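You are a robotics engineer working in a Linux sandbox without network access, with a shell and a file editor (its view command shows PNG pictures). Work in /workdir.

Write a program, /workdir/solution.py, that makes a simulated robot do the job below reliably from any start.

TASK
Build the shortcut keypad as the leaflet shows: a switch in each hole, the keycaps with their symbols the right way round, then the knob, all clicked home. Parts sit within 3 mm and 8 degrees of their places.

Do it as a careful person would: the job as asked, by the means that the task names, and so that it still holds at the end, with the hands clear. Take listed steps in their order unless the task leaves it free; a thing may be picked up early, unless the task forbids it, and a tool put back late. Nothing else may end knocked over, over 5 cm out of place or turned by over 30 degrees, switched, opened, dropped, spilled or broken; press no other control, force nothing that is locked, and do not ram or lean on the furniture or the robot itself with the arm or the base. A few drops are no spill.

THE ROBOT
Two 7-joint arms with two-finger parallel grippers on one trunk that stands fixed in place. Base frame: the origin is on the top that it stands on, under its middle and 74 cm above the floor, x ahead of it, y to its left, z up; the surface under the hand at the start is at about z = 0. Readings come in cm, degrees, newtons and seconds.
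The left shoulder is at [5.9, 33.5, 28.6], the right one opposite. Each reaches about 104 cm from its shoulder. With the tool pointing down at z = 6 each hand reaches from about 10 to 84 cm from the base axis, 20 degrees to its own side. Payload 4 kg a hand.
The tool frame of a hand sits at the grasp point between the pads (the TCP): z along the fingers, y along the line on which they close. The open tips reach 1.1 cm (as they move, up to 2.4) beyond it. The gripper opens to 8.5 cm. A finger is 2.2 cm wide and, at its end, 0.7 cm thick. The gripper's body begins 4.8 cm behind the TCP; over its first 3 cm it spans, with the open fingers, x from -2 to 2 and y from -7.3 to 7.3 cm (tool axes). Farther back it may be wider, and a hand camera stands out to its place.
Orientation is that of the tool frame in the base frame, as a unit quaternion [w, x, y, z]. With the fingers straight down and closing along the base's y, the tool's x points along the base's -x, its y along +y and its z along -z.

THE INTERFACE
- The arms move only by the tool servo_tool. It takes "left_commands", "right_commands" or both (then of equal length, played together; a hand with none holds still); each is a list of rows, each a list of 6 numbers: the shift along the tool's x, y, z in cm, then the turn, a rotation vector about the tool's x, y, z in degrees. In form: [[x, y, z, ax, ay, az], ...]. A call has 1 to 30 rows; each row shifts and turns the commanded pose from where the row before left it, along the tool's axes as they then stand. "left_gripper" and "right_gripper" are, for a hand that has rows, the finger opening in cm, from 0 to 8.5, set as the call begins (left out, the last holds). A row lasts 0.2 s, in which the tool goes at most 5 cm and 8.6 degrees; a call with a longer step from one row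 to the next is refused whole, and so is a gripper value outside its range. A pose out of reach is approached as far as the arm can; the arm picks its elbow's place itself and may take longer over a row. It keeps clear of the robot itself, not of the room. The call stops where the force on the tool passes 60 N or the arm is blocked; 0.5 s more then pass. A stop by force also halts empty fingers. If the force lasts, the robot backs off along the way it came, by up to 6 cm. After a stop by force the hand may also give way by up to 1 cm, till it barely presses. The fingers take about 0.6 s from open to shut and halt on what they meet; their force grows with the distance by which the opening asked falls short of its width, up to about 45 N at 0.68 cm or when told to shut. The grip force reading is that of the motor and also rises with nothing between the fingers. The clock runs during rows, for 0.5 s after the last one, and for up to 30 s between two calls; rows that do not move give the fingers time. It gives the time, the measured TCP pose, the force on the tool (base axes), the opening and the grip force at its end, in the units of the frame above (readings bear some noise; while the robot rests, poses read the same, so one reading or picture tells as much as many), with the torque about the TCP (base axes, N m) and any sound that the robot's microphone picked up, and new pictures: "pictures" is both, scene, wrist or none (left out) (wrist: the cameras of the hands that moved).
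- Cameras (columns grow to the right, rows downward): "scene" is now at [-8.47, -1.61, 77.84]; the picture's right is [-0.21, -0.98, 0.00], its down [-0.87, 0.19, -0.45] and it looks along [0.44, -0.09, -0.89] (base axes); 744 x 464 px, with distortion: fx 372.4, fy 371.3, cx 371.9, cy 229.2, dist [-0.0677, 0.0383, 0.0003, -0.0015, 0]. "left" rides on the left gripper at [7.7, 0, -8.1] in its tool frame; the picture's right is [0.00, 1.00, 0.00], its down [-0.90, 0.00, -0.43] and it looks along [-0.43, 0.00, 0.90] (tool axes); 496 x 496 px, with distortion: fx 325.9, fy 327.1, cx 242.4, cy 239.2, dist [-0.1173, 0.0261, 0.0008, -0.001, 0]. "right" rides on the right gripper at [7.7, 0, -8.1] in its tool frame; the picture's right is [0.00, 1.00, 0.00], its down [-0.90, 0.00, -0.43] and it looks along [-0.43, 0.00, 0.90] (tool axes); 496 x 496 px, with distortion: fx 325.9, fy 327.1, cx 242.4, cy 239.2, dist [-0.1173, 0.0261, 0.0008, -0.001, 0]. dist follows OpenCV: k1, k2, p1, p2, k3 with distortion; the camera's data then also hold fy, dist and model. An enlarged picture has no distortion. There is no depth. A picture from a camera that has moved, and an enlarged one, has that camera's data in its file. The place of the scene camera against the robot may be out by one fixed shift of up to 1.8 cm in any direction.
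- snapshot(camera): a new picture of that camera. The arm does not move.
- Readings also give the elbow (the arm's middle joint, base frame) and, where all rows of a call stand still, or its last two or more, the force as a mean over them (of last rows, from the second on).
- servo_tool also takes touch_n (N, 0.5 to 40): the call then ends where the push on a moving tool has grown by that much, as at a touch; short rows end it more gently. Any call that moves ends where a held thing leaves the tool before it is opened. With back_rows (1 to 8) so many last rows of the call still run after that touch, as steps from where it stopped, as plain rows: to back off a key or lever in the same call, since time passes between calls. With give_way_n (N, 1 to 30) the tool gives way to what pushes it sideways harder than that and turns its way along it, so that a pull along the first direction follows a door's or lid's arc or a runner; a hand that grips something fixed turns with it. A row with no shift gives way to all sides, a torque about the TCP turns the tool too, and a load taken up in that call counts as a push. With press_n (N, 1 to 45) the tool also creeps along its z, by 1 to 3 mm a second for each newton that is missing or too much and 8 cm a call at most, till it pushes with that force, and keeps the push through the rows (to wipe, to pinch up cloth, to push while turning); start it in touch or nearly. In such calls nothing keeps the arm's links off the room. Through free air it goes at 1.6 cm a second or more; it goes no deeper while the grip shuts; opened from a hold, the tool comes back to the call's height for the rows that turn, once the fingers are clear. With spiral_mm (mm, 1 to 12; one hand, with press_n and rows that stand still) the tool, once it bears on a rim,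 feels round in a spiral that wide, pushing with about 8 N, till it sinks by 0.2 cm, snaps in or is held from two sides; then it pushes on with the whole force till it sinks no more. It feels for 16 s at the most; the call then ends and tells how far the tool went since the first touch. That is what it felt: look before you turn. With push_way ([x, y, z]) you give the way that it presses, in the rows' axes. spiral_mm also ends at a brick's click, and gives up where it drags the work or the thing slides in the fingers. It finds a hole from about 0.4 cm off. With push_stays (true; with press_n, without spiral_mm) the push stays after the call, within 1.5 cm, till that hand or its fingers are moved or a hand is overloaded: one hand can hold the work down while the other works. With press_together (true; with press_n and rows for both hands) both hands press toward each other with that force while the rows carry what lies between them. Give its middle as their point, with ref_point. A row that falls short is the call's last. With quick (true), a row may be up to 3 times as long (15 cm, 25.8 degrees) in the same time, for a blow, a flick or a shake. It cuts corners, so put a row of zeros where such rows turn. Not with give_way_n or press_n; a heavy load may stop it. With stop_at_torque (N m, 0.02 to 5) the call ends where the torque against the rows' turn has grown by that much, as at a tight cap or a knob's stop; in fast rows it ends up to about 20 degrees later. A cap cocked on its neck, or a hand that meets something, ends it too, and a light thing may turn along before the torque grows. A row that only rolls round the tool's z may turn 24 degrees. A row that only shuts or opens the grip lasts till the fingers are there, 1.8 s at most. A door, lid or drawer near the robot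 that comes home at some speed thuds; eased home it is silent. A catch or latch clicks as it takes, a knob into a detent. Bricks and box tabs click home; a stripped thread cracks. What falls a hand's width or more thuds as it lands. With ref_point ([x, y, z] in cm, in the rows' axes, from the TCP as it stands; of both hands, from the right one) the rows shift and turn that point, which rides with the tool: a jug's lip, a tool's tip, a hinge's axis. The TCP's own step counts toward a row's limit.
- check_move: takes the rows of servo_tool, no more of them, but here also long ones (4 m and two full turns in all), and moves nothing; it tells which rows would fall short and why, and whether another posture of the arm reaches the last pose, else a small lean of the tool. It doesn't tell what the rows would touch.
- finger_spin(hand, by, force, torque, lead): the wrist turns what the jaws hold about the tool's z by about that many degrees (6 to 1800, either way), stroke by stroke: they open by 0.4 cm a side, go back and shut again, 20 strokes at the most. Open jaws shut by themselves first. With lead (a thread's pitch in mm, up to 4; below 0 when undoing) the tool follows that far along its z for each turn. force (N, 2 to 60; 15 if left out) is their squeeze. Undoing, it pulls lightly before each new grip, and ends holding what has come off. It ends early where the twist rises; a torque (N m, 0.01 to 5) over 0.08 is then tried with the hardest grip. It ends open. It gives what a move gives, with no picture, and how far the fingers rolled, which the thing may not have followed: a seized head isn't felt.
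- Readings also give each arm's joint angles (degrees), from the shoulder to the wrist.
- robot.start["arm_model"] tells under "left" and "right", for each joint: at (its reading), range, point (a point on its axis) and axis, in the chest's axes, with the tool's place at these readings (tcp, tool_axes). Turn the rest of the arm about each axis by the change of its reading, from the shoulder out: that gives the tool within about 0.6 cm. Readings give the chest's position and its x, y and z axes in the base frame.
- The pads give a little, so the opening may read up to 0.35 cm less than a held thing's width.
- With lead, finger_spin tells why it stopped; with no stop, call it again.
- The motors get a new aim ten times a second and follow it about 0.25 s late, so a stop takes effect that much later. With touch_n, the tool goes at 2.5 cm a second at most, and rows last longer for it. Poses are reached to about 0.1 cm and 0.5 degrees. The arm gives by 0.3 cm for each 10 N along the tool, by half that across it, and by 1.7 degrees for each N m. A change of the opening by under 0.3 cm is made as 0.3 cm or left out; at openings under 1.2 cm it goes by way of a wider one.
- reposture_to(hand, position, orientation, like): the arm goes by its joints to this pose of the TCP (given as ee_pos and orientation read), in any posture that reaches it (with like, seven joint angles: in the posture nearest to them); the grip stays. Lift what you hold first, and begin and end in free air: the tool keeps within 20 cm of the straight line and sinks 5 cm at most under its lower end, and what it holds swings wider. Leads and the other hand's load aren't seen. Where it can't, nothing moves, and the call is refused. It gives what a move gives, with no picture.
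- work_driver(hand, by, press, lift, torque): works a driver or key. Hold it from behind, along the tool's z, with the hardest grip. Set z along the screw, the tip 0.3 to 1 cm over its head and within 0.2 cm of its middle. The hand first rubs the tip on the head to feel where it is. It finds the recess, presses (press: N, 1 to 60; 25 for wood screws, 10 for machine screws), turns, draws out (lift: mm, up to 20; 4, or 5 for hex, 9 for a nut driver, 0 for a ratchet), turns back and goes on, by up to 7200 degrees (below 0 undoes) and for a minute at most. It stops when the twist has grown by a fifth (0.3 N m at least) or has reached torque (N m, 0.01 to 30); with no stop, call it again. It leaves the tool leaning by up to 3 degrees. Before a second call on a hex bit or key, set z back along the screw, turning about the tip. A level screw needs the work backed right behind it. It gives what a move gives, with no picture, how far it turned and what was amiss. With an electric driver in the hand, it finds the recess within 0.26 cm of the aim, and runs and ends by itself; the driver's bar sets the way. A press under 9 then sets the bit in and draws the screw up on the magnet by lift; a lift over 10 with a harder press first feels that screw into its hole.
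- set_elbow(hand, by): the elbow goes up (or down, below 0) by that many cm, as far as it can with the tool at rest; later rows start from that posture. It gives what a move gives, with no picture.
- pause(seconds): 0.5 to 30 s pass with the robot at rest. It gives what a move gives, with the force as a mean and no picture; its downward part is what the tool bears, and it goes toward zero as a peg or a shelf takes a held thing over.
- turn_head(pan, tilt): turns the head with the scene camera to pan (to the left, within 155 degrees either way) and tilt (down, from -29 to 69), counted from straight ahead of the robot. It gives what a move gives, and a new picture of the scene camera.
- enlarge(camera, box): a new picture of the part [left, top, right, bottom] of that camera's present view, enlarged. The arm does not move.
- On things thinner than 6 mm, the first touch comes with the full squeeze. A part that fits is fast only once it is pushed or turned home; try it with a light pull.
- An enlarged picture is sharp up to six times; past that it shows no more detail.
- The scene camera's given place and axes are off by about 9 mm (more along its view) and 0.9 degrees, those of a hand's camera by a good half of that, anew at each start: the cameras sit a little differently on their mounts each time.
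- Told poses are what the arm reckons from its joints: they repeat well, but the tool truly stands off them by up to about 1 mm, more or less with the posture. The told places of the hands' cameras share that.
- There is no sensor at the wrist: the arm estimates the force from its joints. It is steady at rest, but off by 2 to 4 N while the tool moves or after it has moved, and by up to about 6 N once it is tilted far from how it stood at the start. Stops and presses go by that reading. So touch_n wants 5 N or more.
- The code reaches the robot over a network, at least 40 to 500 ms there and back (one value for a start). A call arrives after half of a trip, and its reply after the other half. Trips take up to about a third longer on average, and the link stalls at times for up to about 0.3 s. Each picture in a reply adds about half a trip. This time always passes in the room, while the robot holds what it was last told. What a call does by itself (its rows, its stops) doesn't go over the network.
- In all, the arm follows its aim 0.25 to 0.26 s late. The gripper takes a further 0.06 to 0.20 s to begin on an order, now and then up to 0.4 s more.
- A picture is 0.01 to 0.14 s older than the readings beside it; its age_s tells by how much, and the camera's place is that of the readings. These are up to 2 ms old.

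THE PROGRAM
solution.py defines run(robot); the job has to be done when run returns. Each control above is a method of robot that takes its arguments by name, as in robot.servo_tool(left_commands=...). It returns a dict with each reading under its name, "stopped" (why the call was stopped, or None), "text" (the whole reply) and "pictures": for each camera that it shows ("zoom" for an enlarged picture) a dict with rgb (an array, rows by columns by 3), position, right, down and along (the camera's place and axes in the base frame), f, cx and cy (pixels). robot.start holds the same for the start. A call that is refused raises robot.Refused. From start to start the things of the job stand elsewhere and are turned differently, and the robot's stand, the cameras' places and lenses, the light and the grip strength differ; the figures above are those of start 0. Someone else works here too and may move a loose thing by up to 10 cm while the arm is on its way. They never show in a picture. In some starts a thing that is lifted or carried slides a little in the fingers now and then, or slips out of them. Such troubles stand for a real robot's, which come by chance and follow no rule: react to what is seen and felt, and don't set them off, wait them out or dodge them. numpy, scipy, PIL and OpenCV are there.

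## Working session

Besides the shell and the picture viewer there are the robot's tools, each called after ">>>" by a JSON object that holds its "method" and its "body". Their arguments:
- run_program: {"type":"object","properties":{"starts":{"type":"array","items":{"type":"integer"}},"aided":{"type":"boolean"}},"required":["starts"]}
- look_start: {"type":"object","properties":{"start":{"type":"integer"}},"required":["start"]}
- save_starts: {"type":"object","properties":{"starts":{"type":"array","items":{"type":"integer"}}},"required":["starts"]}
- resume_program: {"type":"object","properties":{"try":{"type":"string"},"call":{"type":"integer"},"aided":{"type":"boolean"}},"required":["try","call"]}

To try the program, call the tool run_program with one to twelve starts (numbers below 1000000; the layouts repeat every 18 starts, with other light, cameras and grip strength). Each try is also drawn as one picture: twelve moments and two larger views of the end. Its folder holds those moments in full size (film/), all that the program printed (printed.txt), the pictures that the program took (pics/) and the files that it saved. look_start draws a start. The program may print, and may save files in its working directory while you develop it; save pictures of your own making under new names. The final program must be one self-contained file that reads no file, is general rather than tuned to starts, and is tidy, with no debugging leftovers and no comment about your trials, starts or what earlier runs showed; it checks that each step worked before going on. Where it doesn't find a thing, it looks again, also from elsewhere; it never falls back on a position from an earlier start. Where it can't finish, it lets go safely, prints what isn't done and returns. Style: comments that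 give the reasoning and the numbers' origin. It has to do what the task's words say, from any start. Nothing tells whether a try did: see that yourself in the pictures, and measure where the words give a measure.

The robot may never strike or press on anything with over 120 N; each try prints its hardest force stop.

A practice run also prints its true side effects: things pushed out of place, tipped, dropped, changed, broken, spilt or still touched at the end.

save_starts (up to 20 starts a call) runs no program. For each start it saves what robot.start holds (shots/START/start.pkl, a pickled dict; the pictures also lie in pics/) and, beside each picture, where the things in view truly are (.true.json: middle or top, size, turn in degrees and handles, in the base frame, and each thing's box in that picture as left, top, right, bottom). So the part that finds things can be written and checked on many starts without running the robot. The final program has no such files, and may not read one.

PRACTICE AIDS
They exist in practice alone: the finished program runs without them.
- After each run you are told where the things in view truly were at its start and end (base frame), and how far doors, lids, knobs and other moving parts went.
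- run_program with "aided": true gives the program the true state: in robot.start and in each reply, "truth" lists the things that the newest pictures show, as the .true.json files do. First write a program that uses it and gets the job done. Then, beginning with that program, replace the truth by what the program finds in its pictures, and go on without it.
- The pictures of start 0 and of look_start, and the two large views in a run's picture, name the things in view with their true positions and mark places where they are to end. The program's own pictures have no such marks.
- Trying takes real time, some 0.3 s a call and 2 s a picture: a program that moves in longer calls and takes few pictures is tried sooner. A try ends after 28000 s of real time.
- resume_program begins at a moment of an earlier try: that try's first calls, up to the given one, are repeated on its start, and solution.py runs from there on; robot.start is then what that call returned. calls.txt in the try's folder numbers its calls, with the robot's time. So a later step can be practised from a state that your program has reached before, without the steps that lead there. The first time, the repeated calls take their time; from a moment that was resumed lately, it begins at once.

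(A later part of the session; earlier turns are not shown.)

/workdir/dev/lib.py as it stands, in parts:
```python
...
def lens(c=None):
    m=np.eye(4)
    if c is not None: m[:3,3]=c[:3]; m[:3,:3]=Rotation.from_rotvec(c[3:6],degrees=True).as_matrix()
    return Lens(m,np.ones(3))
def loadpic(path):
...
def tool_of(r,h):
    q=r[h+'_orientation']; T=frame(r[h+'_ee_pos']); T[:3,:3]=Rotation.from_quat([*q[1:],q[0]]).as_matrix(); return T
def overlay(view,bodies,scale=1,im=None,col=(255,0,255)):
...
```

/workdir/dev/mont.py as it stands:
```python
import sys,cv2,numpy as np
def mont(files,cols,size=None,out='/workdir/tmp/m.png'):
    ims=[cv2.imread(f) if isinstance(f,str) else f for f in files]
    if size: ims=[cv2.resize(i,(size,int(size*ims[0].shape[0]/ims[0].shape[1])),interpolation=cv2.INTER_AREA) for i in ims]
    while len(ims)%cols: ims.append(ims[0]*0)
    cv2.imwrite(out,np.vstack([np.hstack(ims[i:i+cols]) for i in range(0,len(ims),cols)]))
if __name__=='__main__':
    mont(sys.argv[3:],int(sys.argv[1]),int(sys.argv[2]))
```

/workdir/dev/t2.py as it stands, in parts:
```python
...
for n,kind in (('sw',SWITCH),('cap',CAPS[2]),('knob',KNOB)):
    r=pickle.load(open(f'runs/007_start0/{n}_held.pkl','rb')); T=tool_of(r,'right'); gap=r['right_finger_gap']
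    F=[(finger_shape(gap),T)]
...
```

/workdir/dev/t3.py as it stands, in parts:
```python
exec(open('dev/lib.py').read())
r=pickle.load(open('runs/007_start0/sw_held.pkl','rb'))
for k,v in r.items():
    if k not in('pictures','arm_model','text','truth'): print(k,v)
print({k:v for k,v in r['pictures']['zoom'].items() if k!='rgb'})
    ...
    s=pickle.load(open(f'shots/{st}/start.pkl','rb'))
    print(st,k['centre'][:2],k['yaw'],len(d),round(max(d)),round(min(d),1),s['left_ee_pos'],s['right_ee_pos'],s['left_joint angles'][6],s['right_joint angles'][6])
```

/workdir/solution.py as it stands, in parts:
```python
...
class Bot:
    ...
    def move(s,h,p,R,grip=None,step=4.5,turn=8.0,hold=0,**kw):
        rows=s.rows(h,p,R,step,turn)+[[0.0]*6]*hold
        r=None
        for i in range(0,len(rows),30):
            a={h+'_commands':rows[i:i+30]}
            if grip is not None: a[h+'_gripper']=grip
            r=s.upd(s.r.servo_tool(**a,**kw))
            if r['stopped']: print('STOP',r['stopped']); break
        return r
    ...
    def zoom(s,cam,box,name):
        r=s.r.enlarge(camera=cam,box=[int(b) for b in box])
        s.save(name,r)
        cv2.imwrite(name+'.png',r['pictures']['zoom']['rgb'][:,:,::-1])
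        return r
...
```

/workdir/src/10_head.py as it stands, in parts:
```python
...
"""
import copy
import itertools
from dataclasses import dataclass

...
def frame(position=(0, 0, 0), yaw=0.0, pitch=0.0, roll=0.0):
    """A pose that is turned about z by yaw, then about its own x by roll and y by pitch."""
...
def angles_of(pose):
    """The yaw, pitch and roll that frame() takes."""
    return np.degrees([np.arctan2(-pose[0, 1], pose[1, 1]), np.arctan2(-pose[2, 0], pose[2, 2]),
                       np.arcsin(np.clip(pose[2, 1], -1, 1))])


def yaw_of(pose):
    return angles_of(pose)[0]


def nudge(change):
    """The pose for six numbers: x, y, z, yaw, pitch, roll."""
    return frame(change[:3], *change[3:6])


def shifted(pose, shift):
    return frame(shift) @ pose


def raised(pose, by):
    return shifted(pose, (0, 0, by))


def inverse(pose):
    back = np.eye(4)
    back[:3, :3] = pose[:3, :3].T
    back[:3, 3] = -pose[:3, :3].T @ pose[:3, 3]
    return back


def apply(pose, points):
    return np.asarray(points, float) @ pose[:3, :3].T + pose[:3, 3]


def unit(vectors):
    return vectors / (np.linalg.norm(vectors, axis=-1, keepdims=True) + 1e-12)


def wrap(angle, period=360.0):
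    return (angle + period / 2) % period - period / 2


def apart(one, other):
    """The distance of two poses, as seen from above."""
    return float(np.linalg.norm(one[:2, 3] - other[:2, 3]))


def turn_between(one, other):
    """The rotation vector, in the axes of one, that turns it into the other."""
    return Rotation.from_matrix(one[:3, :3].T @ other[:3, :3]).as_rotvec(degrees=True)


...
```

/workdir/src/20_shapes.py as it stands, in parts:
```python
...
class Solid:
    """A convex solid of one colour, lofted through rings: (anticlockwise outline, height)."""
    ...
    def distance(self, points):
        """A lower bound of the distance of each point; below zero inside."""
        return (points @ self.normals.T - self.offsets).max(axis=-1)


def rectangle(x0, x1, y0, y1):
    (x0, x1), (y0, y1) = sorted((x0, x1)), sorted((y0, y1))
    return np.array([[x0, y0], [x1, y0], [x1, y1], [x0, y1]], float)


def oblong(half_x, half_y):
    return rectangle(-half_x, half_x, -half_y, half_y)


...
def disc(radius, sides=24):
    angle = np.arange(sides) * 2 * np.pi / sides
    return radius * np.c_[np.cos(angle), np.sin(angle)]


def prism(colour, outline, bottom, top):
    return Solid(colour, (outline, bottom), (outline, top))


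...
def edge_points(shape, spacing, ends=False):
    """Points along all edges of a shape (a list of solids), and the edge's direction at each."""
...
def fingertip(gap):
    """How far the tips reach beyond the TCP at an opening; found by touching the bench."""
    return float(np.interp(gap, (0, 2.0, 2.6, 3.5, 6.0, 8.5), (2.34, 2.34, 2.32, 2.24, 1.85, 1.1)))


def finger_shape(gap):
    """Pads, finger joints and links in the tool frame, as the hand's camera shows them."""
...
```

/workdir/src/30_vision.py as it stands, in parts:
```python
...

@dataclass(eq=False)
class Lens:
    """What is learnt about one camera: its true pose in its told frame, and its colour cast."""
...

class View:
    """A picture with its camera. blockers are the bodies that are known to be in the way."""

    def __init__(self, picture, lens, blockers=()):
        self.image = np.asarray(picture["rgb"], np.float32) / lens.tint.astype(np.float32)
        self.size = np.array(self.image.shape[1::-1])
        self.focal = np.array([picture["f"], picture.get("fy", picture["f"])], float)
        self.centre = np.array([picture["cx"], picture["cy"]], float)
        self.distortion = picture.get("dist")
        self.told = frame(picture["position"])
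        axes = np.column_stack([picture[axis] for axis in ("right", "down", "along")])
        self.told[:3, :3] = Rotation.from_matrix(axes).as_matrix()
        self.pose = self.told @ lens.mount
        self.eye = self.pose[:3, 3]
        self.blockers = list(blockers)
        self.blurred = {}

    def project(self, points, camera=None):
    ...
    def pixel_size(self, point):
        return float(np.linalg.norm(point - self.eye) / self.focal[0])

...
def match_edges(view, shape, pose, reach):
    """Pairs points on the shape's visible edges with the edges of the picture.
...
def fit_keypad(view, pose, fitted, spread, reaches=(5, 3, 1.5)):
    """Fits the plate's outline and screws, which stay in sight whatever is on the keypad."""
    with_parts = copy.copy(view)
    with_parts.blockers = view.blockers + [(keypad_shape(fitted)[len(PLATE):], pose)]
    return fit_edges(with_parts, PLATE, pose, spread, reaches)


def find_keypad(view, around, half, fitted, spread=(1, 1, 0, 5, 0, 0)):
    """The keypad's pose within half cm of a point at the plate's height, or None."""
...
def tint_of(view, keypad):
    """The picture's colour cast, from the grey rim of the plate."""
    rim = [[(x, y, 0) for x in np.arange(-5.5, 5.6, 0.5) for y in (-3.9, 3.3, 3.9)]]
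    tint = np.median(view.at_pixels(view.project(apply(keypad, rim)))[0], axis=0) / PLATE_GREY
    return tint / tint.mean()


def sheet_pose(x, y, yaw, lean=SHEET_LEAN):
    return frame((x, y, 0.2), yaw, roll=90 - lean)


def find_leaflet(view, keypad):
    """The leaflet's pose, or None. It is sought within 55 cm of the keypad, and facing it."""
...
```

```bash
cd /workdir && python - <<'E'
s=open('src/30_vision.py').read()
old=s[s.index('@dataclass(eq=False)\nclass Lens'):s.index('class View:')]
new='''class Camera:
    """One of the robot's cameras, with what has been learnt about it."""

    def __init__(self, robot, name):
        self.robot, self.name = robot, name
        self.mount = np.eye(4)      # its true pose in its told frame
        self.zero = 0.0             # the told height at which the bench truly lies
        self.tint = np.ones(3)      # its colour cast

    def view(self, blockers=()):
        return View(self.robot.snapshot(camera=self.name)["pictures"][self.name], self, blockers)

    def close_up(self, guide, point, radius, blockers=()):
        """An enlarged view of the place where a plain one, the guide, shows that point."""
        share = np.clip(2 * radius / guide.pixel_size(point) / guide.size[1], 1 / 6, 1)
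        size = (share * guide.size).astype(int)
        corner = np.clip(guide.project(point) - size / 2, 0, guide.size - size).astype(int)
        reply = self.robot.enlarge(camera=self.name, box=[*corner.tolist(), *(corner + size).tolist()])
        return View(reply["pictures"]["zoom"], self, blockers)


'''
s=s.replace(old,new)
s=s.replace('''    def __init__(self, picture, lens, blockers=()):
        self.image = np.asarray(picture["rgb"], np.float32) / lens.tint.astype(np.float32)''','''    def __init__(self, picture, camera, blockers=()):
        self.picture = picture
        self.image = np.asarray(picture["rgb"], np.float32) / camera.tint.astype(np.float32)''')
s=s.replace('self.told = frame(picture["position"])','self.told = raised(frame(picture["position"]), -camera.zero)')
s=s.replace('self.pose = self.told @ lens.mount','self.pose = self.told @ camera.mount')
s=s.replace('''def sheet_pose(''','''def calibrate(camera, sightings, keypad, doubt):
    """Sets the camera's mount and tint by views of the bare keypad: (view, pose fitted in it).

    doubt is that about the keypad's x, y and yaw, whose better pose is given back.
    """
    matches = [match_edges(view, PLATE, pose, 1.5) for view, pose in sightings]
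    # The mounts are told to be off by about a centimetre and a degree at most.
    spread = np.r_[np.ones(6), doubt]

    def placed(change):
        return keypad @ frame((change[6], change[7], 0), change[8])

    def misses(change):
        parts = [change / spread]
        for (view, _), (points, found, across, weight) in zip(sightings, matches):
            pixels = view.project(apply(placed(change), points), view.told @ nudge(change))
            parts.append(((pixels - found) * across).sum(axis=1) * weight * 10 / len(points) ** 0.5)
        return np.concatenate(parts)

    result = least_squares(misses, np.zeros(9), loss="soft_l1")
    camera.mount = nudge(result.x)
    tint = camera.tint * np.median([tint_of(*sighting) for sighting in sightings], axis=0)
    camera.tint = tint / tint.mean()
    note("calibrate", camera.name, len(sightings), result.x.round(3), "rms px", round(float(np.sqrt((result.fun[9:] ** 2).sum() / len(sightings)) / 10), 2), camera.tint.round(2), round(camera.zero, 3))  #dbg
    return placed(result.x)


def sheet_pose(''')
open('src/30_vision.py','w').write(s)
s=open('dev/lib.py').read()
s=s.replace("    return Lens(m,np.ones(3))","    c=Camera(None,'x'); c.mount=m; return c")
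open('dev/lib.py','w').write(s)
E
cat > src/40_arm.py <<'E'
# ------------------------------------------------------------------------------------- arms

class Trouble(Exception):
    """A move or a check did not go as planned."""


STILL = [0.0] * 6
# Lengths from the arm model: shoulder to elbow, elbow to wrist, wrist to TCP.
UPPER_ARM, FOREARM, HAND = 42.0, 31.4, 31.0


def tool_pose(position, yaw, tilt=0.0):
    """Fingers down; a tilt swings them toward the side of the camera."""
    return frame(position, yaw, 180 + tilt)


def glide(start, goal, step, bend):
    """Poses from one station to another, at most step cm and bend degrees apart.

    A station is the six numbers of nudge(). Its yaw is not wrapped, so it tells which way round
    the wrist has to turn.
    """
    change = goal - start
    count = int(max(np.linalg.norm(change[:3]) / step, np.linalg.norm(change[3:]) / bend)) + 1
    return [nudge(start + change * share) for share in np.linspace(0, 1, count + 1)]


def rows_along(poses):
    return [np.r_[apply(inverse(one), other[:3, 3]), turn_between(one, other)].tolist()
            for one, other in zip(poses, poses[1:])]


class Arm:
    """One arm with its hand and camera. Its heights count from the bench once it has felt it."""

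    def __init__(self, robot, name):
        self.robot, self.name = robot, name
        self.readings = dict(robot.start)
        model = robot.start["arm_model"][name]
        self.shoulder = np.add(model["point"][1], robot.start["chest position"])
        self.last_joint_sense = np.sign(np.dot(model["axis"][6], -np.array(model["tool_axes"][2])))
        self.camera = Camera(robot, name)
        # The camera rides on the hand, so its first picture shows where a held part will be.
        self.guide = View(robot.start["pictures"][name], self.camera)
        self.held_in_guide = apply(self.pose, (0, 0, 2))

    def reading(self, name):
        return self.readings[f"{self.name}_{name}"]

    @property
    def pose(self):
        pose = raised(frame(self.reading("ee_pos")), -self.camera.zero)
        pose[:3, :3] = Rotation.from_quat(np.roll(self.reading("orientation"), -1)).as_matrix()
        return pose

    @property
    def gap(self):
        return self.reading("finger_gap")

    @property
    def fingers(self):
        return finger_shape(self.gap), self.pose

    def bearing(self, pose):
        x, y, _ = apply(pose, (0, 0, -HAND)) - self.shoulder
        return float(np.degrees(np.arctan2(y, x)))

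    def station(self, pose, yaw_near=None):
        """With the elbow up, the last joint is mid-range when the camera is on the side away
        from the shoulder; the yaw is counted within half a turn of that."""
        if yaw_near is None:
            yaw_near = self.bearing(pose) + 180
        middle = np.array([yaw_near, 180, 0])
        return np.r_[pose[:3, 3], middle + wrap(angles_of(pose) - middle)]

    def here(self):
        pose, last_joint = self.pose, self.reading("joint angles")[6]
        return self.station(pose, self.bearing(pose) + 180 + self.last_joint_sense * last_joint)

    def elbow_for(self, pose):
        """The highest place of the elbow for that pose of the tool."""
        span = apply(pose, (0, 0, -HAND)) - self.shoulder
        length, along = np.linalg.norm(span), unit(span)
        foot = min((UPPER_ARM ** 2 - FOREARM ** 2 + length ** 2) / (2 * length), UPPER_ARM)
        upward = unit(np.array([0, 0, 1]) - along * along[2])
        return self.shoulder + foot * along + np.sqrt(UPPER_ARM ** 2 - foot ** 2) * upward

    def strain(self, pose):
        """A cost that grows toward the ends of the arm's reach and of the last joint's range."""
        span = np.linalg.norm(apply(pose, (0, 0, -HAND)) - self.shoulder)
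        wound = abs(wrap(yaw_of(pose) - self.bearing(pose) - 180))
        if not 25.5 < span < UPPER_ARM + FOREARM - 0.8 or wound > 172:
            return np.inf
        return 15 * max(span - 67, 30 - span, 0) + 4 * max(wound - 135, 0)

    def can_follow(self, way):
        """Asks the robot whether the tool gets from here through all these stations."""
        poses = [self.pose]
        for start, goal in zip([self.here(), *way], way):
            poses += glide(start, goal, 40, 90)[1:]
        try:
            text = self.robot.check_move(**{self.name + "_commands": rows_along(poses)})["text"]
        except self.robot.Refused:
            note("check refused", len(poses))  #dbg
            return False
        if "fall short" in text: note("   check", self.name, np.round(way).astype(int)[:, :5].tolist(), text[:260].replace("\n", " "))  #dbg
        return "fall short" not in text

    def servo(self, rows, gap=None, **options):
        options[self.name + "_commands"] = rows
        if gap is not None:
            options[self.name + "_gripper"] = float(gap)
        reply = self.robot.servo_tool(**options)
        self.readings.update(reply)
        if reply["stopped"] and "touch_n" not in options: note("   STOP", reply["stopped"], self.pose)  #dbg
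        return reply

    def move(self, goal, gap=None):
        """Goes straight to a station through free air; rows are kept under 5 cm and 8.6 degrees."""
        for _ in range(6):
            rows = rows_along(glide(self.here(), goal, 4.5, 8))
            stopped = self.servo(rows[:29] + [STILL], gap)["stopped"]
            if stopped:
                raise Trouble(f"the {self.name} arm was stopped: {stopped}")
            miss = self.here() - goal
            if np.linalg.norm(miss[:3]) < 0.4 and np.abs(miss[3:]).max() < 2:
                return
            if len(rows) < 30: note("   move missed by", miss.round(2))  #dbg
        raise Trouble(f"the {self.name} arm does not reach its goal")

    def move_near(self, pose, gap=None):
        self.move(self.station(pose, self.here()[3]), gap)

    def follow(self, way, gap=None):
        for station in way:
            self.move(station, gap)
            # Turning the wrist lets the elbow sink, toward the bench and into other postures.
            sunk = self.elbow_for(self.pose)[2] - self.reading("elbow")[2]
            if sunk > 4:
                self.readings.update(self.robot.set_elbow(hand=self.name, by=float(sunk - 1)))
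                note("   elbow", round(float(sunk), 1), round(float(self.elbow_for(self.pose)[2] - self.reading("elbow")[2]), 1), (self.here() - station).round(2))  #dbg

    def settle(self, pose, within):
        """The joints stick a little, so small moves are repeated till the reading agrees."""
        for _ in range(6):
            note("   settle", (self.pose - pose)[:3, 3].round(2), turn_between(pose, self.pose).round(1), level=2)  #dbg
            miss = np.abs(self.pose - pose)[:3, 3] * (1, 1, 0.5)
            if np.linalg.norm(miss) < within and np.abs(turn_between(self.pose, pose)).max() < 0.8:
                return
            self.move_near(pose)

    def sink(self, depth, force, step):
        """Goes straight down, by step cm a row, till the push has grown by the force.

        Gives whether it has, and whether a click was heard on the way.
        """
        count, clicked = int(np.ceil(depth / step)), False
        row = [*(-depth / count * self.pose[2, :3]).tolist(), 0.0, 0.0, 0.0]
        for done in range(0, count, 30):
            reply = self.servo([row] * min(30, count - done), touch_n=force)
            clicked |= "snap" in reply["text"] or "click" in str(reply.get("heard"))
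            note("   sink", force, round(float(self.pose[2, 3]), 2), self.reading("force"), reply.get("heard"), str(reply["stopped"])[:70], level=2)  #dbg
            if reply["stopped"]:
                return True, clicked
        return False, clicked

    def set_gap(self, gap):
        self.servo([STILL] * 3, gap)


E
cat > src/50_job.py <<'E'
# ------------------------------------------------------------------------------ the workplace

# The leaflet's stand, upright in the frame of its lower edge; the head's mast; the arms' feet.
STAND = [Solid(WHITE, (rectangle(-22.3, 22.3, -0.5, 20), -0.3), (rectangle(-22.3, 22.3, 15.4, 20), 27.2))]
ROBOT_FEET = [prism(BLACK, disc(5.5, 12), 0, 3), prism(BLACK, disc(3.0, 12), 0, 60),
              *[prism(WHITE, disc(5.0, 12) + (6, y), 0, 33) for y in (-33, 33)]]
UNKNOWN_THING = [prism(BLACK, disc(1.3, 12), 0, 1.7)]
KEYPAD_BLOCK = [prism(BLACK, oblong(*PLATE_HALF), -PLATE_HEIGHT, 0),
                prism(BLACK, oblong(6.3, 2.7), 0, 2.0)]
OVERHEAD = 33.0     # TCP height at which the fingertips pass 3 cm over the stand


@functools.lru_cache(maxsize=None)
def hand_points(gap):
    return np.vstack([edge_points(finger_shape(gap), 0.5, ends=True)[0],
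                      edge_points(WRIST_SHAPE, 2.5, ends=True)[0]])


def room_between(points, bodies):
    return min((solid.distance(apply(inverse(pose), points)).min()
                for shape, pose in bodies for solid in shape), default=np.inf)


class Workplace:
    """What is known about the bench, and how the arms get about on it."""

    def __init__(self, robot):
        self.robot = robot
        self.scene = Camera(robot, "scene")
        self.arms = [Arm(robot, "left"), Arm(robot, "right")]
        self.working = None     # the one arm that is not parked
        self.keypad = None
        self.stand = None
        self.margin = 5.0       # kept from the stand; the scene camera starts out up to 4 cm off
        self.loose = []
        self.fitted = []

    def tall_things(self):
        return [(ROBOT_FEET, np.eye(4))] + ([] if self.stand is None else [(STAND, self.stand)])

    def headroom(self, arm, poses, gap):
        """The least distance of hand and forearm from the stand, less the margin."""
        if self.stand is None:
            return np.inf
        points = []
        for pose in poses:
            forearm = np.linspace(apply(pose, (0, 0, -HAND)), arm.elbow_for(pose), 8)
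            points += [apply(pose, hand_points(gap)), forearm - (0, 0, 5)]
        return room_between(np.vstack(points), [(STAND, self.stand)]) - self.margin

    def routes(self, arm, start, goal, gap):
        """Ways between two stations that pass the stand, the plainest first."""
        level = max(min(start[2], goal[2]), 7.0)
        ways = [[goal]]
        for height, place in itertools.product((level, OVERHEAD), (self.keypad[:2, 3], (32, 0))):
            at = [np.r_[place, height, station[3], 180, 0] for station in (start, goal)]
            ways += [[(at[0] + at[1]) / 2, goal], [*at, goal]]
        over = [np.r_[station[:2], max(OVERHEAD, station[2]), station[3:]] for station in (start, goal)]
        ways.insert(5, [*over, goal])
        for way in ways:
            poses = [pose for leg in zip([start, *way], way) for pose in glide(*leg, 3, 15)[1:]]
            if self.headroom(arm, poses, gap) > min(0, self.headroom(arm, [nudge(start)], gap)):
                yield way

    def way_to(self, arm, pose, gap, then=()):
        """A way to the pose that the arm can follow and go on from, or None."""
        if arm.strain(pose) == np.inf:
            return None
        for way in itertools.islice(self.routes(arm, arm.here(), arm.station(pose), gap), 4):
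            if arm.can_follow([*way, *then]):
                return way
        return None

    def travel(self, arm, pose, gap, holding=False):
        """Takes the arm to the pose, with the other one parked; False if there is no way."""
        way = self.way_to(arm, pose, gap)
        note("  travel", arm.name, pose, None if way is None else len(way), arm.reading("joint angles"))  #dbg
        if way is None:
            return False
        if self.working is not arm:
            self.park()
        self.working = arm
        arm.follow(way, None if holding else gap)
        return True

    def parking_pose(self, arm):
        """Ahead of the shoulder and over the stand's height, where it hides nothing."""
        return tool_pose((45, 1.28 * arm.shoulder[1], 38), 180)

    def park(self):
        arm = self.working
        if arm is not None:
            if not self.travel(arm, self.parking_pose(arm), 3.0):
                raise Trouble(f"the {arm.name} arm finds no way back")
            self.working = None

    def clear_the_view(self):
        """The hands may start next to the stand, so they first go straight up."""
        for arm in self.arms:
            arm.move_near(raised(arm.pose, 38 - arm.pose[2, 3]))
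            arm.follow([arm.station(self.parking_pose(arm))])

    def find_keypad_and_stand(self):
        """Gives the scene's view, and an enlarged one of the keypad with the keypad's pose in it."""
        for pan in (0, -25, 25):
            view = View(self.robot.turn_head(pan=pan, tilt=58)["pictures"]["scene"], self.scene)
            rough = find_keypad(view, (42, 0, PLATE_HEIGHT), 36, self.fitted)
            sheet = None if rough is None else find_leaflet(view, rough)
            if sheet is not None:
                self.keypad, self.stand = rough, frame((*sheet[:2, 3], 0), yaw_of_sheet(sheet))
                close = self.scene.close_up(view, rough[:3, 3], 9)
                return view, close, fit_keypad(close, rough, self.fitted, (1, 1, 2, 3, 1, 1), (12, 6, 3, 1.5))[0]
        raise Trouble("the keypad and its leaflet are not to be seen")

    def keypad_from(self, arm, half, spread):
        view = arm.camera.view([arm.fingers])
        return view, find_keypad(view, self.keypad[:3, 3], half, self.fitted, spread)

    def over_keypad(self, arm, height, wound, offset=(0, 0)):
        """Goes there with the last joint about so far from the middle of its range."""
        yaw = arm.bearing(tool_pose(self.keypad[:3, 3], 0)) + 180 + wound
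        return self.travel(arm, tool_pose(apply(frame(self.keypad[:3, 3], yaw), (*offset, height)), yaw), 0.0)

    def calibrate_hand(self, arm):
        """Feels the plate's height, then looks at it from all round; False if out of reach."""
        loosely = (1, 1, 1, 5, 1, 1)
        if not any(self.over_keypad(arm, 17, wound) for wound in (0, 70, -70, 130, -130)):
            return False
        seen = self.keypad_from(arm, 14, loosely)[1]
        if seen is None:
            raise Trouble(f"the {arm.name} hand does not see the keypad")
        seen = frame((*seen[:2, 3], PLATE_HEIGHT), yaw_of(seen))
        if self.margin > 2 and apart(seen, self.keypad) < 5:
            # The scene camera's error is common to the keypad and the stand.
            self.stand, self.margin = shifted(self.stand, (seen - self.keypad)[:3, 3]), 2.0
        self.keypad = seen
        if not any(self.over_keypad(arm, 5.5, wound) for wound in (0, 70, -70, 130, -130)):
            return False
        arm.move_near(raised(arm.pose, -2.2))
        if not arm.sink(2.0, 6, 0.1)[0]:
            raise Trouble("the fingers do not feel the keypad")
        arm.camera.zero += arm.pose[2, 3] - fingertip(0) - PLATE_HEIGHT
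        arm.move_near(raised(arm.pose, 3.5))
        sightings = []
        for height, wound, offset in ((6, 0, (0, 0)), (6, 80, (1, 0)), (13, 40, (-3, 4)),
                                      (13, -40, (3, -4)), (6, -80, (1, 0)), (8, -130, (0, 0))):
            if len(sightings) < 5 and self.over_keypad(arm, height, wound, offset):
                view, pose = self.keypad_from(arm, 2, loosely)
                if pose is not None and apart(pose, self.keypad) < 2.5:
                    sightings.append((view, pose))
        if len(sightings) < 3:
            return False
        self.keypad = calibrate(arm.camera, sightings, self.keypad, (2, 2, 5))
        note("keypad", self.keypad)  #dbg
        return True

    def prepare(self):
        self.clear_the_view()
        view, close, pose = self.find_keypad_and_stand()
        self.arms = [arm for arm in self.arms if self.calibrate_hand(arm)]
        self.park()
        calibrate(self.scene, [(close, pose)], self.keypad, (0.02, 0.02, 0.1))
        view = View(view.picture, self.scene)
        sheet = find_leaflet(view, self.keypad)
        for x, y in itertools.product((12, 42, 70), (-30, 0, 28)):
            self.scene.close_up(view, np.array([x, y, 0.8]), 16)


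E
python - <<'E'
s=open('/workdir/src/10_head.py').read()
s=s.replace("import copy\n","import copy\nimport functools\n")
open('/workdir/src/10_head.py','w').write(s)
s=open('/workdir/src/50_job.py').read()
s=s.replace("yaw_of_sheet(sheet)","yaw_of(sheet)")
open('/workdir/src/50_job.py','w').write(s)
E
cat > src/90_run.py <<'E'
def run(robot):
    w = Workplace(robot)
    try:
        w.prepare()
    except Trouble as t:
        print(t)
E
cat > dev/build.py <<'E'
import glob,sys
src=''.join(open(f).read() for f in sorted(glob.glob('/workdir/src/[0-9]*.py')))
if 'final' in sys.argv:
    src=''.join(l for l in src.splitlines(True) if not l.rstrip().endswith('#dbg'))
else:
    src+='''

import time as _time, traceback as _tb
_LOG=open('log.txt','w'); _T0=_time.time()
def note(*a,level=1):
    print('%5.0f'%(_time.time()-_T0)+('~' if level>1 else ' '),*['(%.2f %.2f %.2f | %.1f %.1f %.1f)'%(*x[:3,3],*angles_of(x)) if getattr(x,'shape',None)==(4,4) else x for x in a],file=_LOG,flush=True)
_run=run
def run(robot):
    np.set_printoptions(suppress=True,linewidth=200)
    try: _run(robot)
    except BaseException:
        note('CRASH',_tb.format_exc()); print('CRASH')
    note('END cpu',_time.process_time())
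'''
open('/workdir/solution.py','w').write(src.rstrip('\n')+'\n')
compile(src,'s','exec')
E
python dev/build.py
```

```text
(no output)
```

>>> {"method": "run_program", "body": {"starts": [0,1]}}

```text
start 0: the program ran to its end; ended at 64 s after 60 calls; force stops 0; side effects: none; picture: runs/009_start0/film.png
truly, at the start (base frame, cm): shortcut keypad middle [23.8, 0.8, 1.5], turned 93.0 degrees; key mechanism middle [24.6, 13.2, 0.8], turned -131.0 degrees; key mechanism middle [41.3, 22.2, 0.8], turned -110.0 degrees; key mechanism middle [36.6, 8.7, 0.8], turned -99.0 degrees; key mechanism middle [30.4, 18.4, 0.8], turned 95.0 degrees; key mechanism middle [7.3, 14.6, 0.8], turned 55.0 degrees; key mechanism middle [24.6, 22.3, 0.8], turned 50.0 degrees; key mechanism middle [11.2, 15.0, 0.8], turned -124.0 degrees; key mechanism middle [39.6, 14.4, 0.8], turned -4.0 degrees; key mechanism middle [27.9, 35.8, 0.8], turned -140.0 degrees; red keycap middle [36.6, -21.2, 0.6], turned -140.0 degrees; green keycap middle [23.4, -24.2, 0.6], turned 91.0 degrees; yellow keycap middle [33.1, -10.2, 0.6], turned 1.0 degrees; black keycap middle [32.5, -0.5, 0.6], turned -78.0 degrees; blue keycap middle [37.0, 0.6, 0.6], turned -71.0 degrees; white keycap middle [48.2, -19.1, 0.6], turned 148.0 degrees
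truly, at the end (base frame, cm): shortcut keypad middle [23.8, 0.8, 1.5], turned 93.0 degrees; key mechanism middle [24.6, 13.2, 0.8], turned -131.0 degrees; key mechanism middle [41.3, 22.2, 0.8], turned -110.0 degrees; key mechanism middle [36.6, 8.7, 0.8], turned -99.0 degrees; key mechanism middle [30.4, 18.4, 0.8], turned 95.0 degrees; key mechanism middle [7.3, 14.6, 0.8], turned 55.0 degrees; key mechanism middle [24.6, 22.3, 0.8], turned 50.0 degrees; key mechanism middle [11.2, 15.0, 0.8], turned -124.0 degrees; key mechanism middle [39.6, 14.4, 0.8], turned -4.0 degrees; key mechanism middle [27.9, 35.8, 0.8], turned -140.0 degrees; red keycap middle [36.6, -21.2, 0.6], turned -140.0 degrees; green keycap middle [23.4, -24.2, 0.6], turned 91.0 degrees; yellow keycap middle [33.1, -10.2, 0.6], turned 1.0 degrees; black keycap middle [32.5, -0.5, 0.6], turned -78.0 degrees; blue keycap middle [37.0, 0.6, 0.6], turned -71.0 degrees; white keycap middle [48.2, -19.1, 0.6], turned 148.0 degrees

start 1: the program ran to its end; ended at 65 s after 64 calls; force stops 0; side effects: none; picture: runs/009_start1/film.png
truly, at the start (base frame, cm): shortcut keypad middle [43.5, -5.2, 1.5], turned -3.0 degrees; key mechanism middle [43.6, 5.7, 0.8], turned 117.0 degrees; key mechanism middle [44.2, -23.0, 0.8], turned -117.0 degrees; key mechanism middle [38.3, -12.7, 0.8], turned -179.0 degrees; key mechanism middle [53.3, -12.6, 0.8], turned -47.0 degrees; key mechanism middle [17.1, -10.0, 0.8], turned 138.0 degrees; key mechanism middle [26.7, 0.4, 0.8], turned 43.0 degrees; key mechanism middle [15.5, 9.8, 0.8], turned -69.0 degrees; key mechanism middle [14.4, -15.2, 0.8], turned 44.0 degrees; key mechanism middle [38.3, 4.7, 0.8], turned 43.0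 degrees; red keycap middle [67.0, -15.2, 0.6], turned -22.0 degrees; green keycap middle [76.7, -6.7, 0.6], turned 82.0 degrees; yellow keycap middle [67.7, 1.9, 0.6], turned -67.0 degrees; black keycap middle [53.8, -7.8, 0.6], turned 65.0 degrees; blue keycap middle [54.6, -2.9, 0.6], turned 77.0 degrees; white keycap middle [72.9, 12.8, 0.6], turned -94.0 degrees
truly, at the end (base frame, cm): shortcut keypad middle [43.5, -5.2, 1.5], turned -3.0 degrees; key mechanism middle [43.6, 5.7, 0.8], turned 117.0 degrees; key mechanism middle [44.2, -23.0, 0.8], turned -117.0 degrees; key mechanism middle [38.3, -12.7, 0.8], turned -179.0 degrees; key mechanism middle [53.3, -12.6, 0.8], turned -47.0 degrees; key mechanism middle [17.1, -10.0, 0.8], turned 138.0 degrees; key mechanism middle [26.7, 0.4, 0.8], turned 43.0 degrees; key mechanism middle [15.5, 9.8, 0.8], turned -69.0 degrees; key mechanism middle [14.4, -15.2, 0.8], turned 44.0 degrees; key mechanism middle [38.3, 4.7, 0.8], turned 43.0 degrees; red keycap middle [67.0, -15.2, 0.6], turned -22.0 degrees; green keycap middle [76.7, -6.7, 0.6], turned 82.0 degrees; yellow keycap middle [67.7, 1.9, 0.6], turned -67.0 degrees; black keycap middle [53.8, -7.8, 0.6], turned 65.0 degrees; blue keycap middle [54.6, -2.9, 0.6], turned 77.0 degrees; white keycap middle [72.9, 12.8, 0.6], turned -94.0 degrees
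```

```bash
cd /workdir && cut -c1-220 runs/009_start0/log.txt; echo; grep -v travel runs/009_start1/log.txt | cut -c1-220
```

```text
   18  find_keypad [0.84, 0.77, 0.47, 0.45, -0.28, -0.26, -0.14, -0.14, 0.08, 0.11, 0.0, -0.01] (24.36 1.49 1.60 | 94.0 0.0 0.0)
   21  leaflet [ 49.3  16.4 258.4  30.5] [0.75, 0.75, 0.75, 0.75, 0.53, 0.53, 0.34, 0.26]
   28    travel left (24.36 1.49 18.60 | 119.9 180.0 0.0) 1 [-19.4, 12.4, -6.4, 79.0, 1.4, 88.7, 13.0]
   32  find_keypad [0.97, 0.88, 0.17, 0.25, -0.24, -0.26, 0.2, 0.15, 0.61, 0.55, 0.07, 0.06] (23.98 1.47 1.16 | 93.5 0.3 -0.0)
   33    travel left (23.98 1.47 7.10 | 119.4 180.0 0.0) 1 [29.9, 20.9, -38.8, 111.0, 16.2, 53.5, -16.4]
   38~    sink 6 3.98 [0.1, 0.3, 1.6] None stopped in row 13 (left hand): the force on the tool changed by as muc
   40    travel left (23.98 1.47 7.60 | 119.4 180.0 0.0) 1 [38.8, 32.5, -29.1, 119.8, 27.6, 34.3, -26.7]
   42  find_keypad [0.97, 0.87, 0.06, 0.07, -0.01, 0.02, 0.3, 0.24, 0.23, 0.18, -0.04, -0.1] (23.93 1.49 1.11 | 93.5 0.2 -0.0)
   42    travel left (23.03 1.14 7.60 | -160.6 180.0 0.0) 1 [38.8, 32.4, -29.2, 119.7, 27.5, 34.5, -26.6]
   46  find_keypad [0.9, 0.84, 0.56, 0.56, 0.2, 0.16, -0.34, -0.31, -0.32, -0.31, 0.12, 0.17] (23.28 1.12 1.11 | 93.5 0.0 -0.0)
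   47    travel left (25.38 -3.33 14.60 | 159.4 180.0 0.0) 1 [57.4, 28.7, -5.8, 120.5, 5.5, 31.2, -86.9]
   50  find_keypad [0.96, 0.88, 0.61, 0.56, -0.32, -0.31, 0.7, 0.75, -0.36, -0.34, 0.74, 0.63] (23.57 1.42 1.09 | 93.5 0.0 0.0)
   51    travel left (28.46 3.68 14.60 | 79.4 180.0 0.0) 1 [47.3, 26.7, -20.1, 106.6, 11.9, 48.6, -52.7]
   55  find_keypad [0.97, 0.88, -0.29, -0.31, 0.27, 0.28, 0.07, 0.08, 0.25, 0.18, 0.08, 0.13] (24.29 1.23 1.12 | 93.5 0.4 0.1)
   56    travel left (24.75 2.11 7.60 | 39.4 180.0 0.0) 1 [21.4, 26.9, -41.9, 113.4, 23.6, 48.5, 24.8]
   59  find_keypad [0.97, 0.88, 0.41, 0.45, 0.17, 0.14, 0.18, 0.11, 0.11, 0.04, 0.03, 0.15] (24.44 0.86 1.09 | 93.5 -0.1 -0.1)
   59  calibrate left 5 [ 0.378 -0.283 -0.636  0.115  0.021 -0.285 -0.563  0.179 -0.111] rms px 0.31 [1.01 1.01 0.98] 0.04
   59  keypad (23.83 0.90 1.60 | 93.4 -0.0 0.0)
   60     check right [[24, 1, 19, 242, 180]] right hand would fall short: row 2 (row 2: the arm would meet the other arm; short by 11.7 cm and 14.0 degrees; no clear posture reaches the last pose from here)
   60     check right [[24, 1, 19, 211, 180], [24, 1, 19, 242, 180]] right hand would fall short: row 2, 3 (row 2: the arm would meet the other arm; short by 11.3 cm and 7.0 degrees; no clear posture reaches the last pos
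   61     check right [[24, 1, 19, 180, 180], [24, 1, 19, 242, 180], [24, 1, 19, 242, 180]] right hand would fall short: row 2, 3, 4 (row 2: the arm would meet the other arm; short by 11.0 cm and 0.0 degrees; no clear po
   61     check right [[32, 0, 19, 211, 180], [24, 1, 19, 242, 180]] right hand would fall short: row 2, 3 (row 2: the arm would meet the other arm; short by 3.5 cm and 2.0 degrees; no clear posture reaches the last pose
   61    travel right (23.83 0.90 18.60 | -117.7 180.0 0.0) None [-31.7, 13.6, -22.9, 78.5, 5.1, 89.0, 9.3]
   61     check right [[24, 1, 19, 312, 180]] right hand would fall short: row 2 (row 2: the arm would meet the other arm; short by 12.5 cm and 32.0 degrees; no clear posture reaches the last pose from here)
   62     check right [[24, 1, 19, 246, 180], [24, 1, 19, 312, 180]] right hand would fall short: row 2, 3 (row 2: the arm would meet the other arm; short by 12.0 cm and 15.0 degrees; no clear posture reaches the last po
   62     check right [[24, 1, 19, 180, 180], [24, 1, 19, 312, 180], [24, 1, 19, 312, 180]] right hand would fall short: row 2, 3, 4, 5 (row 2: the arm would meet the other arm; short by 11.0 cm and 0.0 degrees; no clear
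   63     check right [[32, 0, 19, 246, 180], [24, 1, 19, 312, 180]] right hand would fall short: row 2, 3 (row 2: the arm would meet the other arm; short by 5.3 cm and 8.0 degrees; no clear posture reaches the last pose
   63    travel right (23.83 0.90 18.60 | -47.7 180.0 0.0) None [-31.7, 13.6, -22.9, 78.5, 5.1, 89.0, 9.3]
   63     check right [[24, 1, 19, 172, 180]] right hand would fall short: row 2 (row 2: the arm would meet the other arm; short by 10.4 cm and 1.0 degrees; no clear posture reaches the last pose from here)
   64     check right [[24, 1, 19, 176, 180], [24, 1, 19, 172, 180]] right hand would fall short: row 2, 3 (row 2: the arm would meet the other arm; short by 10.9 cm and 1.0 degrees; no clear posture reaches the last pos
   64     check right [[24, 1, 19, 180, 180], [24, 1, 19, 172, 180], [24, 1, 19, 172, 180]] right hand would fall short: row 2, 3, 4 (row 2: the arm would meet the other arm; short by 11.0 cm and 0.0 degrees; no clear po
   65     check right [[32, 0, 19, 176, 180], [24, 1, 19, 172, 180]] right hand would fall short: row 2, 3 (row 2: the arm would meet the other arm; short by 2.9 cm and 0.0 degrees; no clear posture reaches the last pose
   65    travel right (23.83 0.90 18.60 | 172.3 180.0 0.0) None [-31.7, 13.6, -22.9, 78.5, 5.1, 89.0, 9.3]
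   65     check right [[24, 1, 19, 372, 180]] right hand would fall short: row 3 (row 3: the arm would meet the other arm; short by 12.3 cm and 45.0 degrees; no clear posture reaches the last pose from here)
   66     check right [[24, 1, 19, 276, 180], [24, 1, 19, 372, 180]] right hand would fall short: row 2, 3, 4 (row 2: the arm would meet the other arm; short by 13.2 cm and 24.0 degrees; no clear posture reaches the last
   67     check right [[24, 1, 19, 180, 180], [24, 1, 19, 372, 180], [24, 1, 19, 372, 180]] right hand would fall short: row 2, 3, 4, 5, 6 (row 2: the arm would meet the other arm; short by 11.0 cm and 0.0 degrees; no cl
   67     check right [[32, 0, 19, 276, 180], [24, 1, 19, 372, 180]] right hand would fall short: row 2, 3, 4 (row 2: the arm would meet the other arm; short by 6.5 cm and 13.0 degrees; no clear posture reaches the last 
   67    travel right (23.83 0.90 18.60 | 12.3 180.0 0.0) None [-31.7, 13.6, -22.9, 78.5, 5.1, 89.0, 9.3]
   67     check right [[24, 1, 19, 112, 180]] right hand would fall short: row 2 (row 2: the arm would meet the other arm; short by 9.1 cm and 12.0 degrees; no clear posture reaches the last pose from here)
   68     check right [[24, 1, 19, 146, 180], [24, 1, 19, 112, 180]] right hand would fall short: row 2, 3 (row 2: the arm would meet the other arm; short by 8.0 cm and 5.0 degrees; no clear posture reaches the last pose
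   68     check right [[24, 1, 19, 180, 180], [24, 1, 19, 112, 180], [24, 1, 19, 112, 180]] right hand would fall short: row 2, 3, 4 (row 2: the arm would meet the other arm; short by 11.0 cm and 0.0 degrees; no clear po
   69     check right [[32, 0, 19, 146, 180], [24, 1, 19, 112, 180]] right hand would fall short: row 2, 3 (row 2: the arm would meet the other arm; short by 2.7 cm and 2.0 degrees; no clear posture reaches the last pose
   69    travel right (23.83 0.90 18.60 | 112.3 180.0 0.0) None [-31.7, 13.6, -22.9, 78.5, 5.1, 89.0, 9.3]
   69    travel left (45.00 42.91 38.00 | 180.0 180.0 0.0) 1 [27.9, 36.7, -43.7, 119.7, 40.9, 39.5, 41.2]
   72  calibrate scene 1 [-0.447 -0.154  1.594  0.462  0.717 -0.497 -0.     0.     0.009] rms px 0.17 [0.99 1.01 0.99] 0.0
   75  leaflet [ 48.   15.5 258.3  33.8] [0.67, 0.67, 0.67, 0.67, 0.51, 0.33, 0.27, 0.24]
   83  END cpu 17.191408989

   17  find_keypad [0.68, 0.7, 0.42, 0.44, 0.65, 0.7, 0.02, 0.04, 0.16, 0.14, 0.7, 0.68] (47.18 -6.62 1.60 | -2.2 -0.0 0.0)
   20  leaflet [54.3 17.1  0.9 30.5] [0.76, 0.76, 0.76, 0.44, 0.32, 0.32, 0.34, 0.28]
   33  find_keypad [0.96, 0.87, 0.52, 0.5, 0.26, 0.31, 0.19, 0.13, -0.37, -0.37, 0.09, 0.05] (43.36 -5.82 2.18 | -2.4 -0.0 -0.0)
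   38~    sink 6 3.98 [1.7, 1.3, -0.1] None stopped in row 13 (left hand): the force on the tool changed by as muc
   42  find_keypad [0.9, 0.95, 0.45, 0.44, 0.12, 0.08, 0.16, 0.11, 0.53, 0.55, 0.11, 0.18] (43.26 -5.85 2.18 | -2.6 -0.2 0.2)
   46  find_keypad [0.88, 0.97, 0.09, 0.08, 0.03, 0.18, 0.12, 0.19, 0.26, 0.25, 0.02, 0.08] (43.82 -5.63 2.17 | -2.6 0.2 0.0)
   50  find_keypad [0.87, 0.97, 0.28, 0.2, 0.53, 0.48, 0.03, 0.02, 0.04, 0.07, 0.08, 0.16] (43.59 -5.80 2.26 | -2.4 0.5 -0.2)
   54  find_keypad [0.88, 0.97, 0.15, 0.21, 0.57, 0.56, 0.28, 0.31, 0.67, 0.6, 0.05, 0.09] (43.10 -5.70 2.19 | -2.6 -0.3 -0.0)
   58  find_keypad [0.78, 0.9, 0.08, 0.13, -0.06, -0.1, -0.06, -0.17, 0.36, 0.38, 0.51, 0.46] (42.89 -5.31 2.03 | -2.7 -0.2 1.2)
   58  calibrate left 5 [-0.485 -0.104  0.632  0.398  0.288 -0.175  0.031  0.413 -0.402] rms px 0.26 [1.01 1.   0.99] 0.04
   58  keypad (43.41 -5.41 1.60 | -2.8 -0.0 0.0)
   59     check right [[43, -5, 19, 217, 180]] right hand would fall short: row 2 (row 2: the arm would meet the other arm; short by 11.2 cm and 9.0 degrees; no clear posture reaches the last pose from here)
   59     check right [[43, -5, 19, 198, 180], [43, -5, 19, 217, 180]] right hand would fall short: row 2, 3 (row 2: the arm would meet the other arm; short by 12.4 cm and 6.0 degrees; no clear posture reaches the last p
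   59     check right [[43, -5, 19, 180, 180], [43, -5, 19, 217, 180], [43, -5, 19, 217, 180]] right hand would fall short: row 2, 3, 4 (row 2: the arm would meet the other arm; short by 12.4 cm and 0.0 degrees; no clear
   59     check right [[32, 0, 19, 198, 180], [43, -5, 19, 217, 180]] right hand would fall short: row 2, 3 (row 2: the arm would meet the other arm; short by 17.7 cm and 7.0 degrees; no clear posture reaches the last po
   60     check right [[43, -5, 19, 287, 180]] right hand would fall short: row 2 (row 2: the arm would meet the other arm; short by 14.1 cm and 35.0 degrees; no clear posture reaches the last pose from here)
   60     check right [[43, -5, 19, 233, 180], [43, -5, 19, 287, 180]] right hand would fall short: row 2, 3 (row 2: the arm would meet the other arm; short by 11.7 cm and 15.0 degrees; no clear posture reaches the last 
   60     check right [[43, -5, 19, 180, 180], [43, -5, 19, 287, 180], [43, -5, 19, 287, 180]] right hand would fall short: row 2, 3, 4, 5 (row 2: the arm would meet the other arm; short by 12.4 cm and 0.0 degrees; no cl
   61     check right [[32, 0, 19, 233, 180], [43, -5, 19, 287, 180]] right hand would fall short: row 2, 3 (row 2: the arm would meet the other arm; short by 18.9 cm and 21.0 degrees; no clear posture reaches the last p
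   61     check right [[43, -5, 19, 147, 180]] right hand would fall short: row 2 (row 2: the arm would meet the other arm; short by 11.7 cm and 10.0 degrees; no clear posture reaches the last pose from here)
   61     check right [[43, -5, 19, 163, 180], [43, -5, 19, 147, 180]] right hand would fall short: row 2, 3 (row 2: the arm would meet the other arm; short by 12.4 cm and 5.0 degrees; no clear posture reaches the last p
   62     check right [[43, -5, 19, 180, 180], [43, -5, 19, 147, 180], [43, -5, 19, 147, 180]] right hand would fall short: row 2, 3, 4 (row 2: the arm would meet the other arm; short by 12.4 cm and 0.0 degrees; no clear
   62     check right [[32, 0, 19, 163, 180], [43, -5, 19, 147, 180]] right hand would fall short: row 2, 3 (row 2: the arm would meet the other arm; short by 15.1 cm and 5.0 degrees; no clear posture reaches the last po
   62     check right [[43, -5, 19, 347, 180]] right hand would fall short: row 2 (row 2: the arm would meet the other arm; short by 16.0 cm and 63.0 degrees; no clear posture reaches the last pose from here)
   63     check right [[43, -5, 19, 263, 180], [43, -5, 19, 347, 180]] right hand would fall short: row 2, 3 (row 2: the arm would meet the other arm; short by 13.6 cm and 27.0 degrees; no clear posture reaches the last 
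   64     check right [[43, -5, 19, 180, 180], [43, -5, 19, 347, 180], [43, -5, 19, 347, 180]] right hand would fall short: row 2, 3, 4, 5 (row 2: the arm would meet the other arm; short by 12.4 cm and 0.0 degrees; no cl
   64     check right [[32, 0, 19, 263, 180], [43, -5, 19, 347, 180]] right hand would fall short: row 2, 3 (row 2: the arm would meet the other arm; short by 20.4 cm and 35.0 degrees; no clear posture reaches the last p
   64     check right [[43, -5, 19, 87, 180]] right hand would fall short: row 2 (row 2: the arm would meet the other arm; short by 11.0 cm and 24.0 degrees; no clear posture reaches the last pose from here)
   65     check right [[43, -5, 19, 133, 180], [43, -5, 19, 87, 180]] right hand would fall short: row 2, 3 (row 2: the arm would meet the other arm; short by 10.0 cm and 11.0 degrees; no clear posture reaches the last p
   65     check right [[43, -5, 19, 180, 180], [43, -5, 19, 87, 180], [43, -5, 19, 87, 180]] right hand would fall short: row 2, 3, 4, 5 (row 2: the arm would meet the other arm; short by 12.4 cm and 0.0 degrees; no clea
   66     check right [[32, 0, 19, 133, 180], [43, -5, 19, 87, 180]] right hand would fall short: row 2, 3 (row 2: the arm would meet the other arm; short by 14.6 cm and 14.0 degrees; no clear posture reaches the last po
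   71  calibrate scene 1 [-0.165  0.842 -0.126  0.539 -0.656 -1.145  0.    -0.     0.002] rms px 0.2 [1.01 1.   0.99] 0.0
   74  leaflet [ 51.   18.1 361.   28.5] [0.7, 0.7, 0.7, 0.42, 0.32, 0.32, 0.32, 0.26]
   82  END cpu 17.025073257
```

```bash
cd /workdir && ls runs/009_start1/pics | grep png | tr '\n' ' '; python dev/mont.py 2 744 runs/009_start0/pics/0*_scene.png runs/009_start1/pics/0*_scene.png
```

```text
000_left.png 000_right.png 000_scene.png 007_scene.png 008_zoom.png 015_left.png 024_left.png 028_left.png 031_left.png 035_left.png 038_left.png 065_zoom.png 066_zoom.png 067_zoom.png 068_zoom.png 069_zoom.png 070_zoom.png 071_zoom.png 072_zoom.png 073_zoom.png 
```

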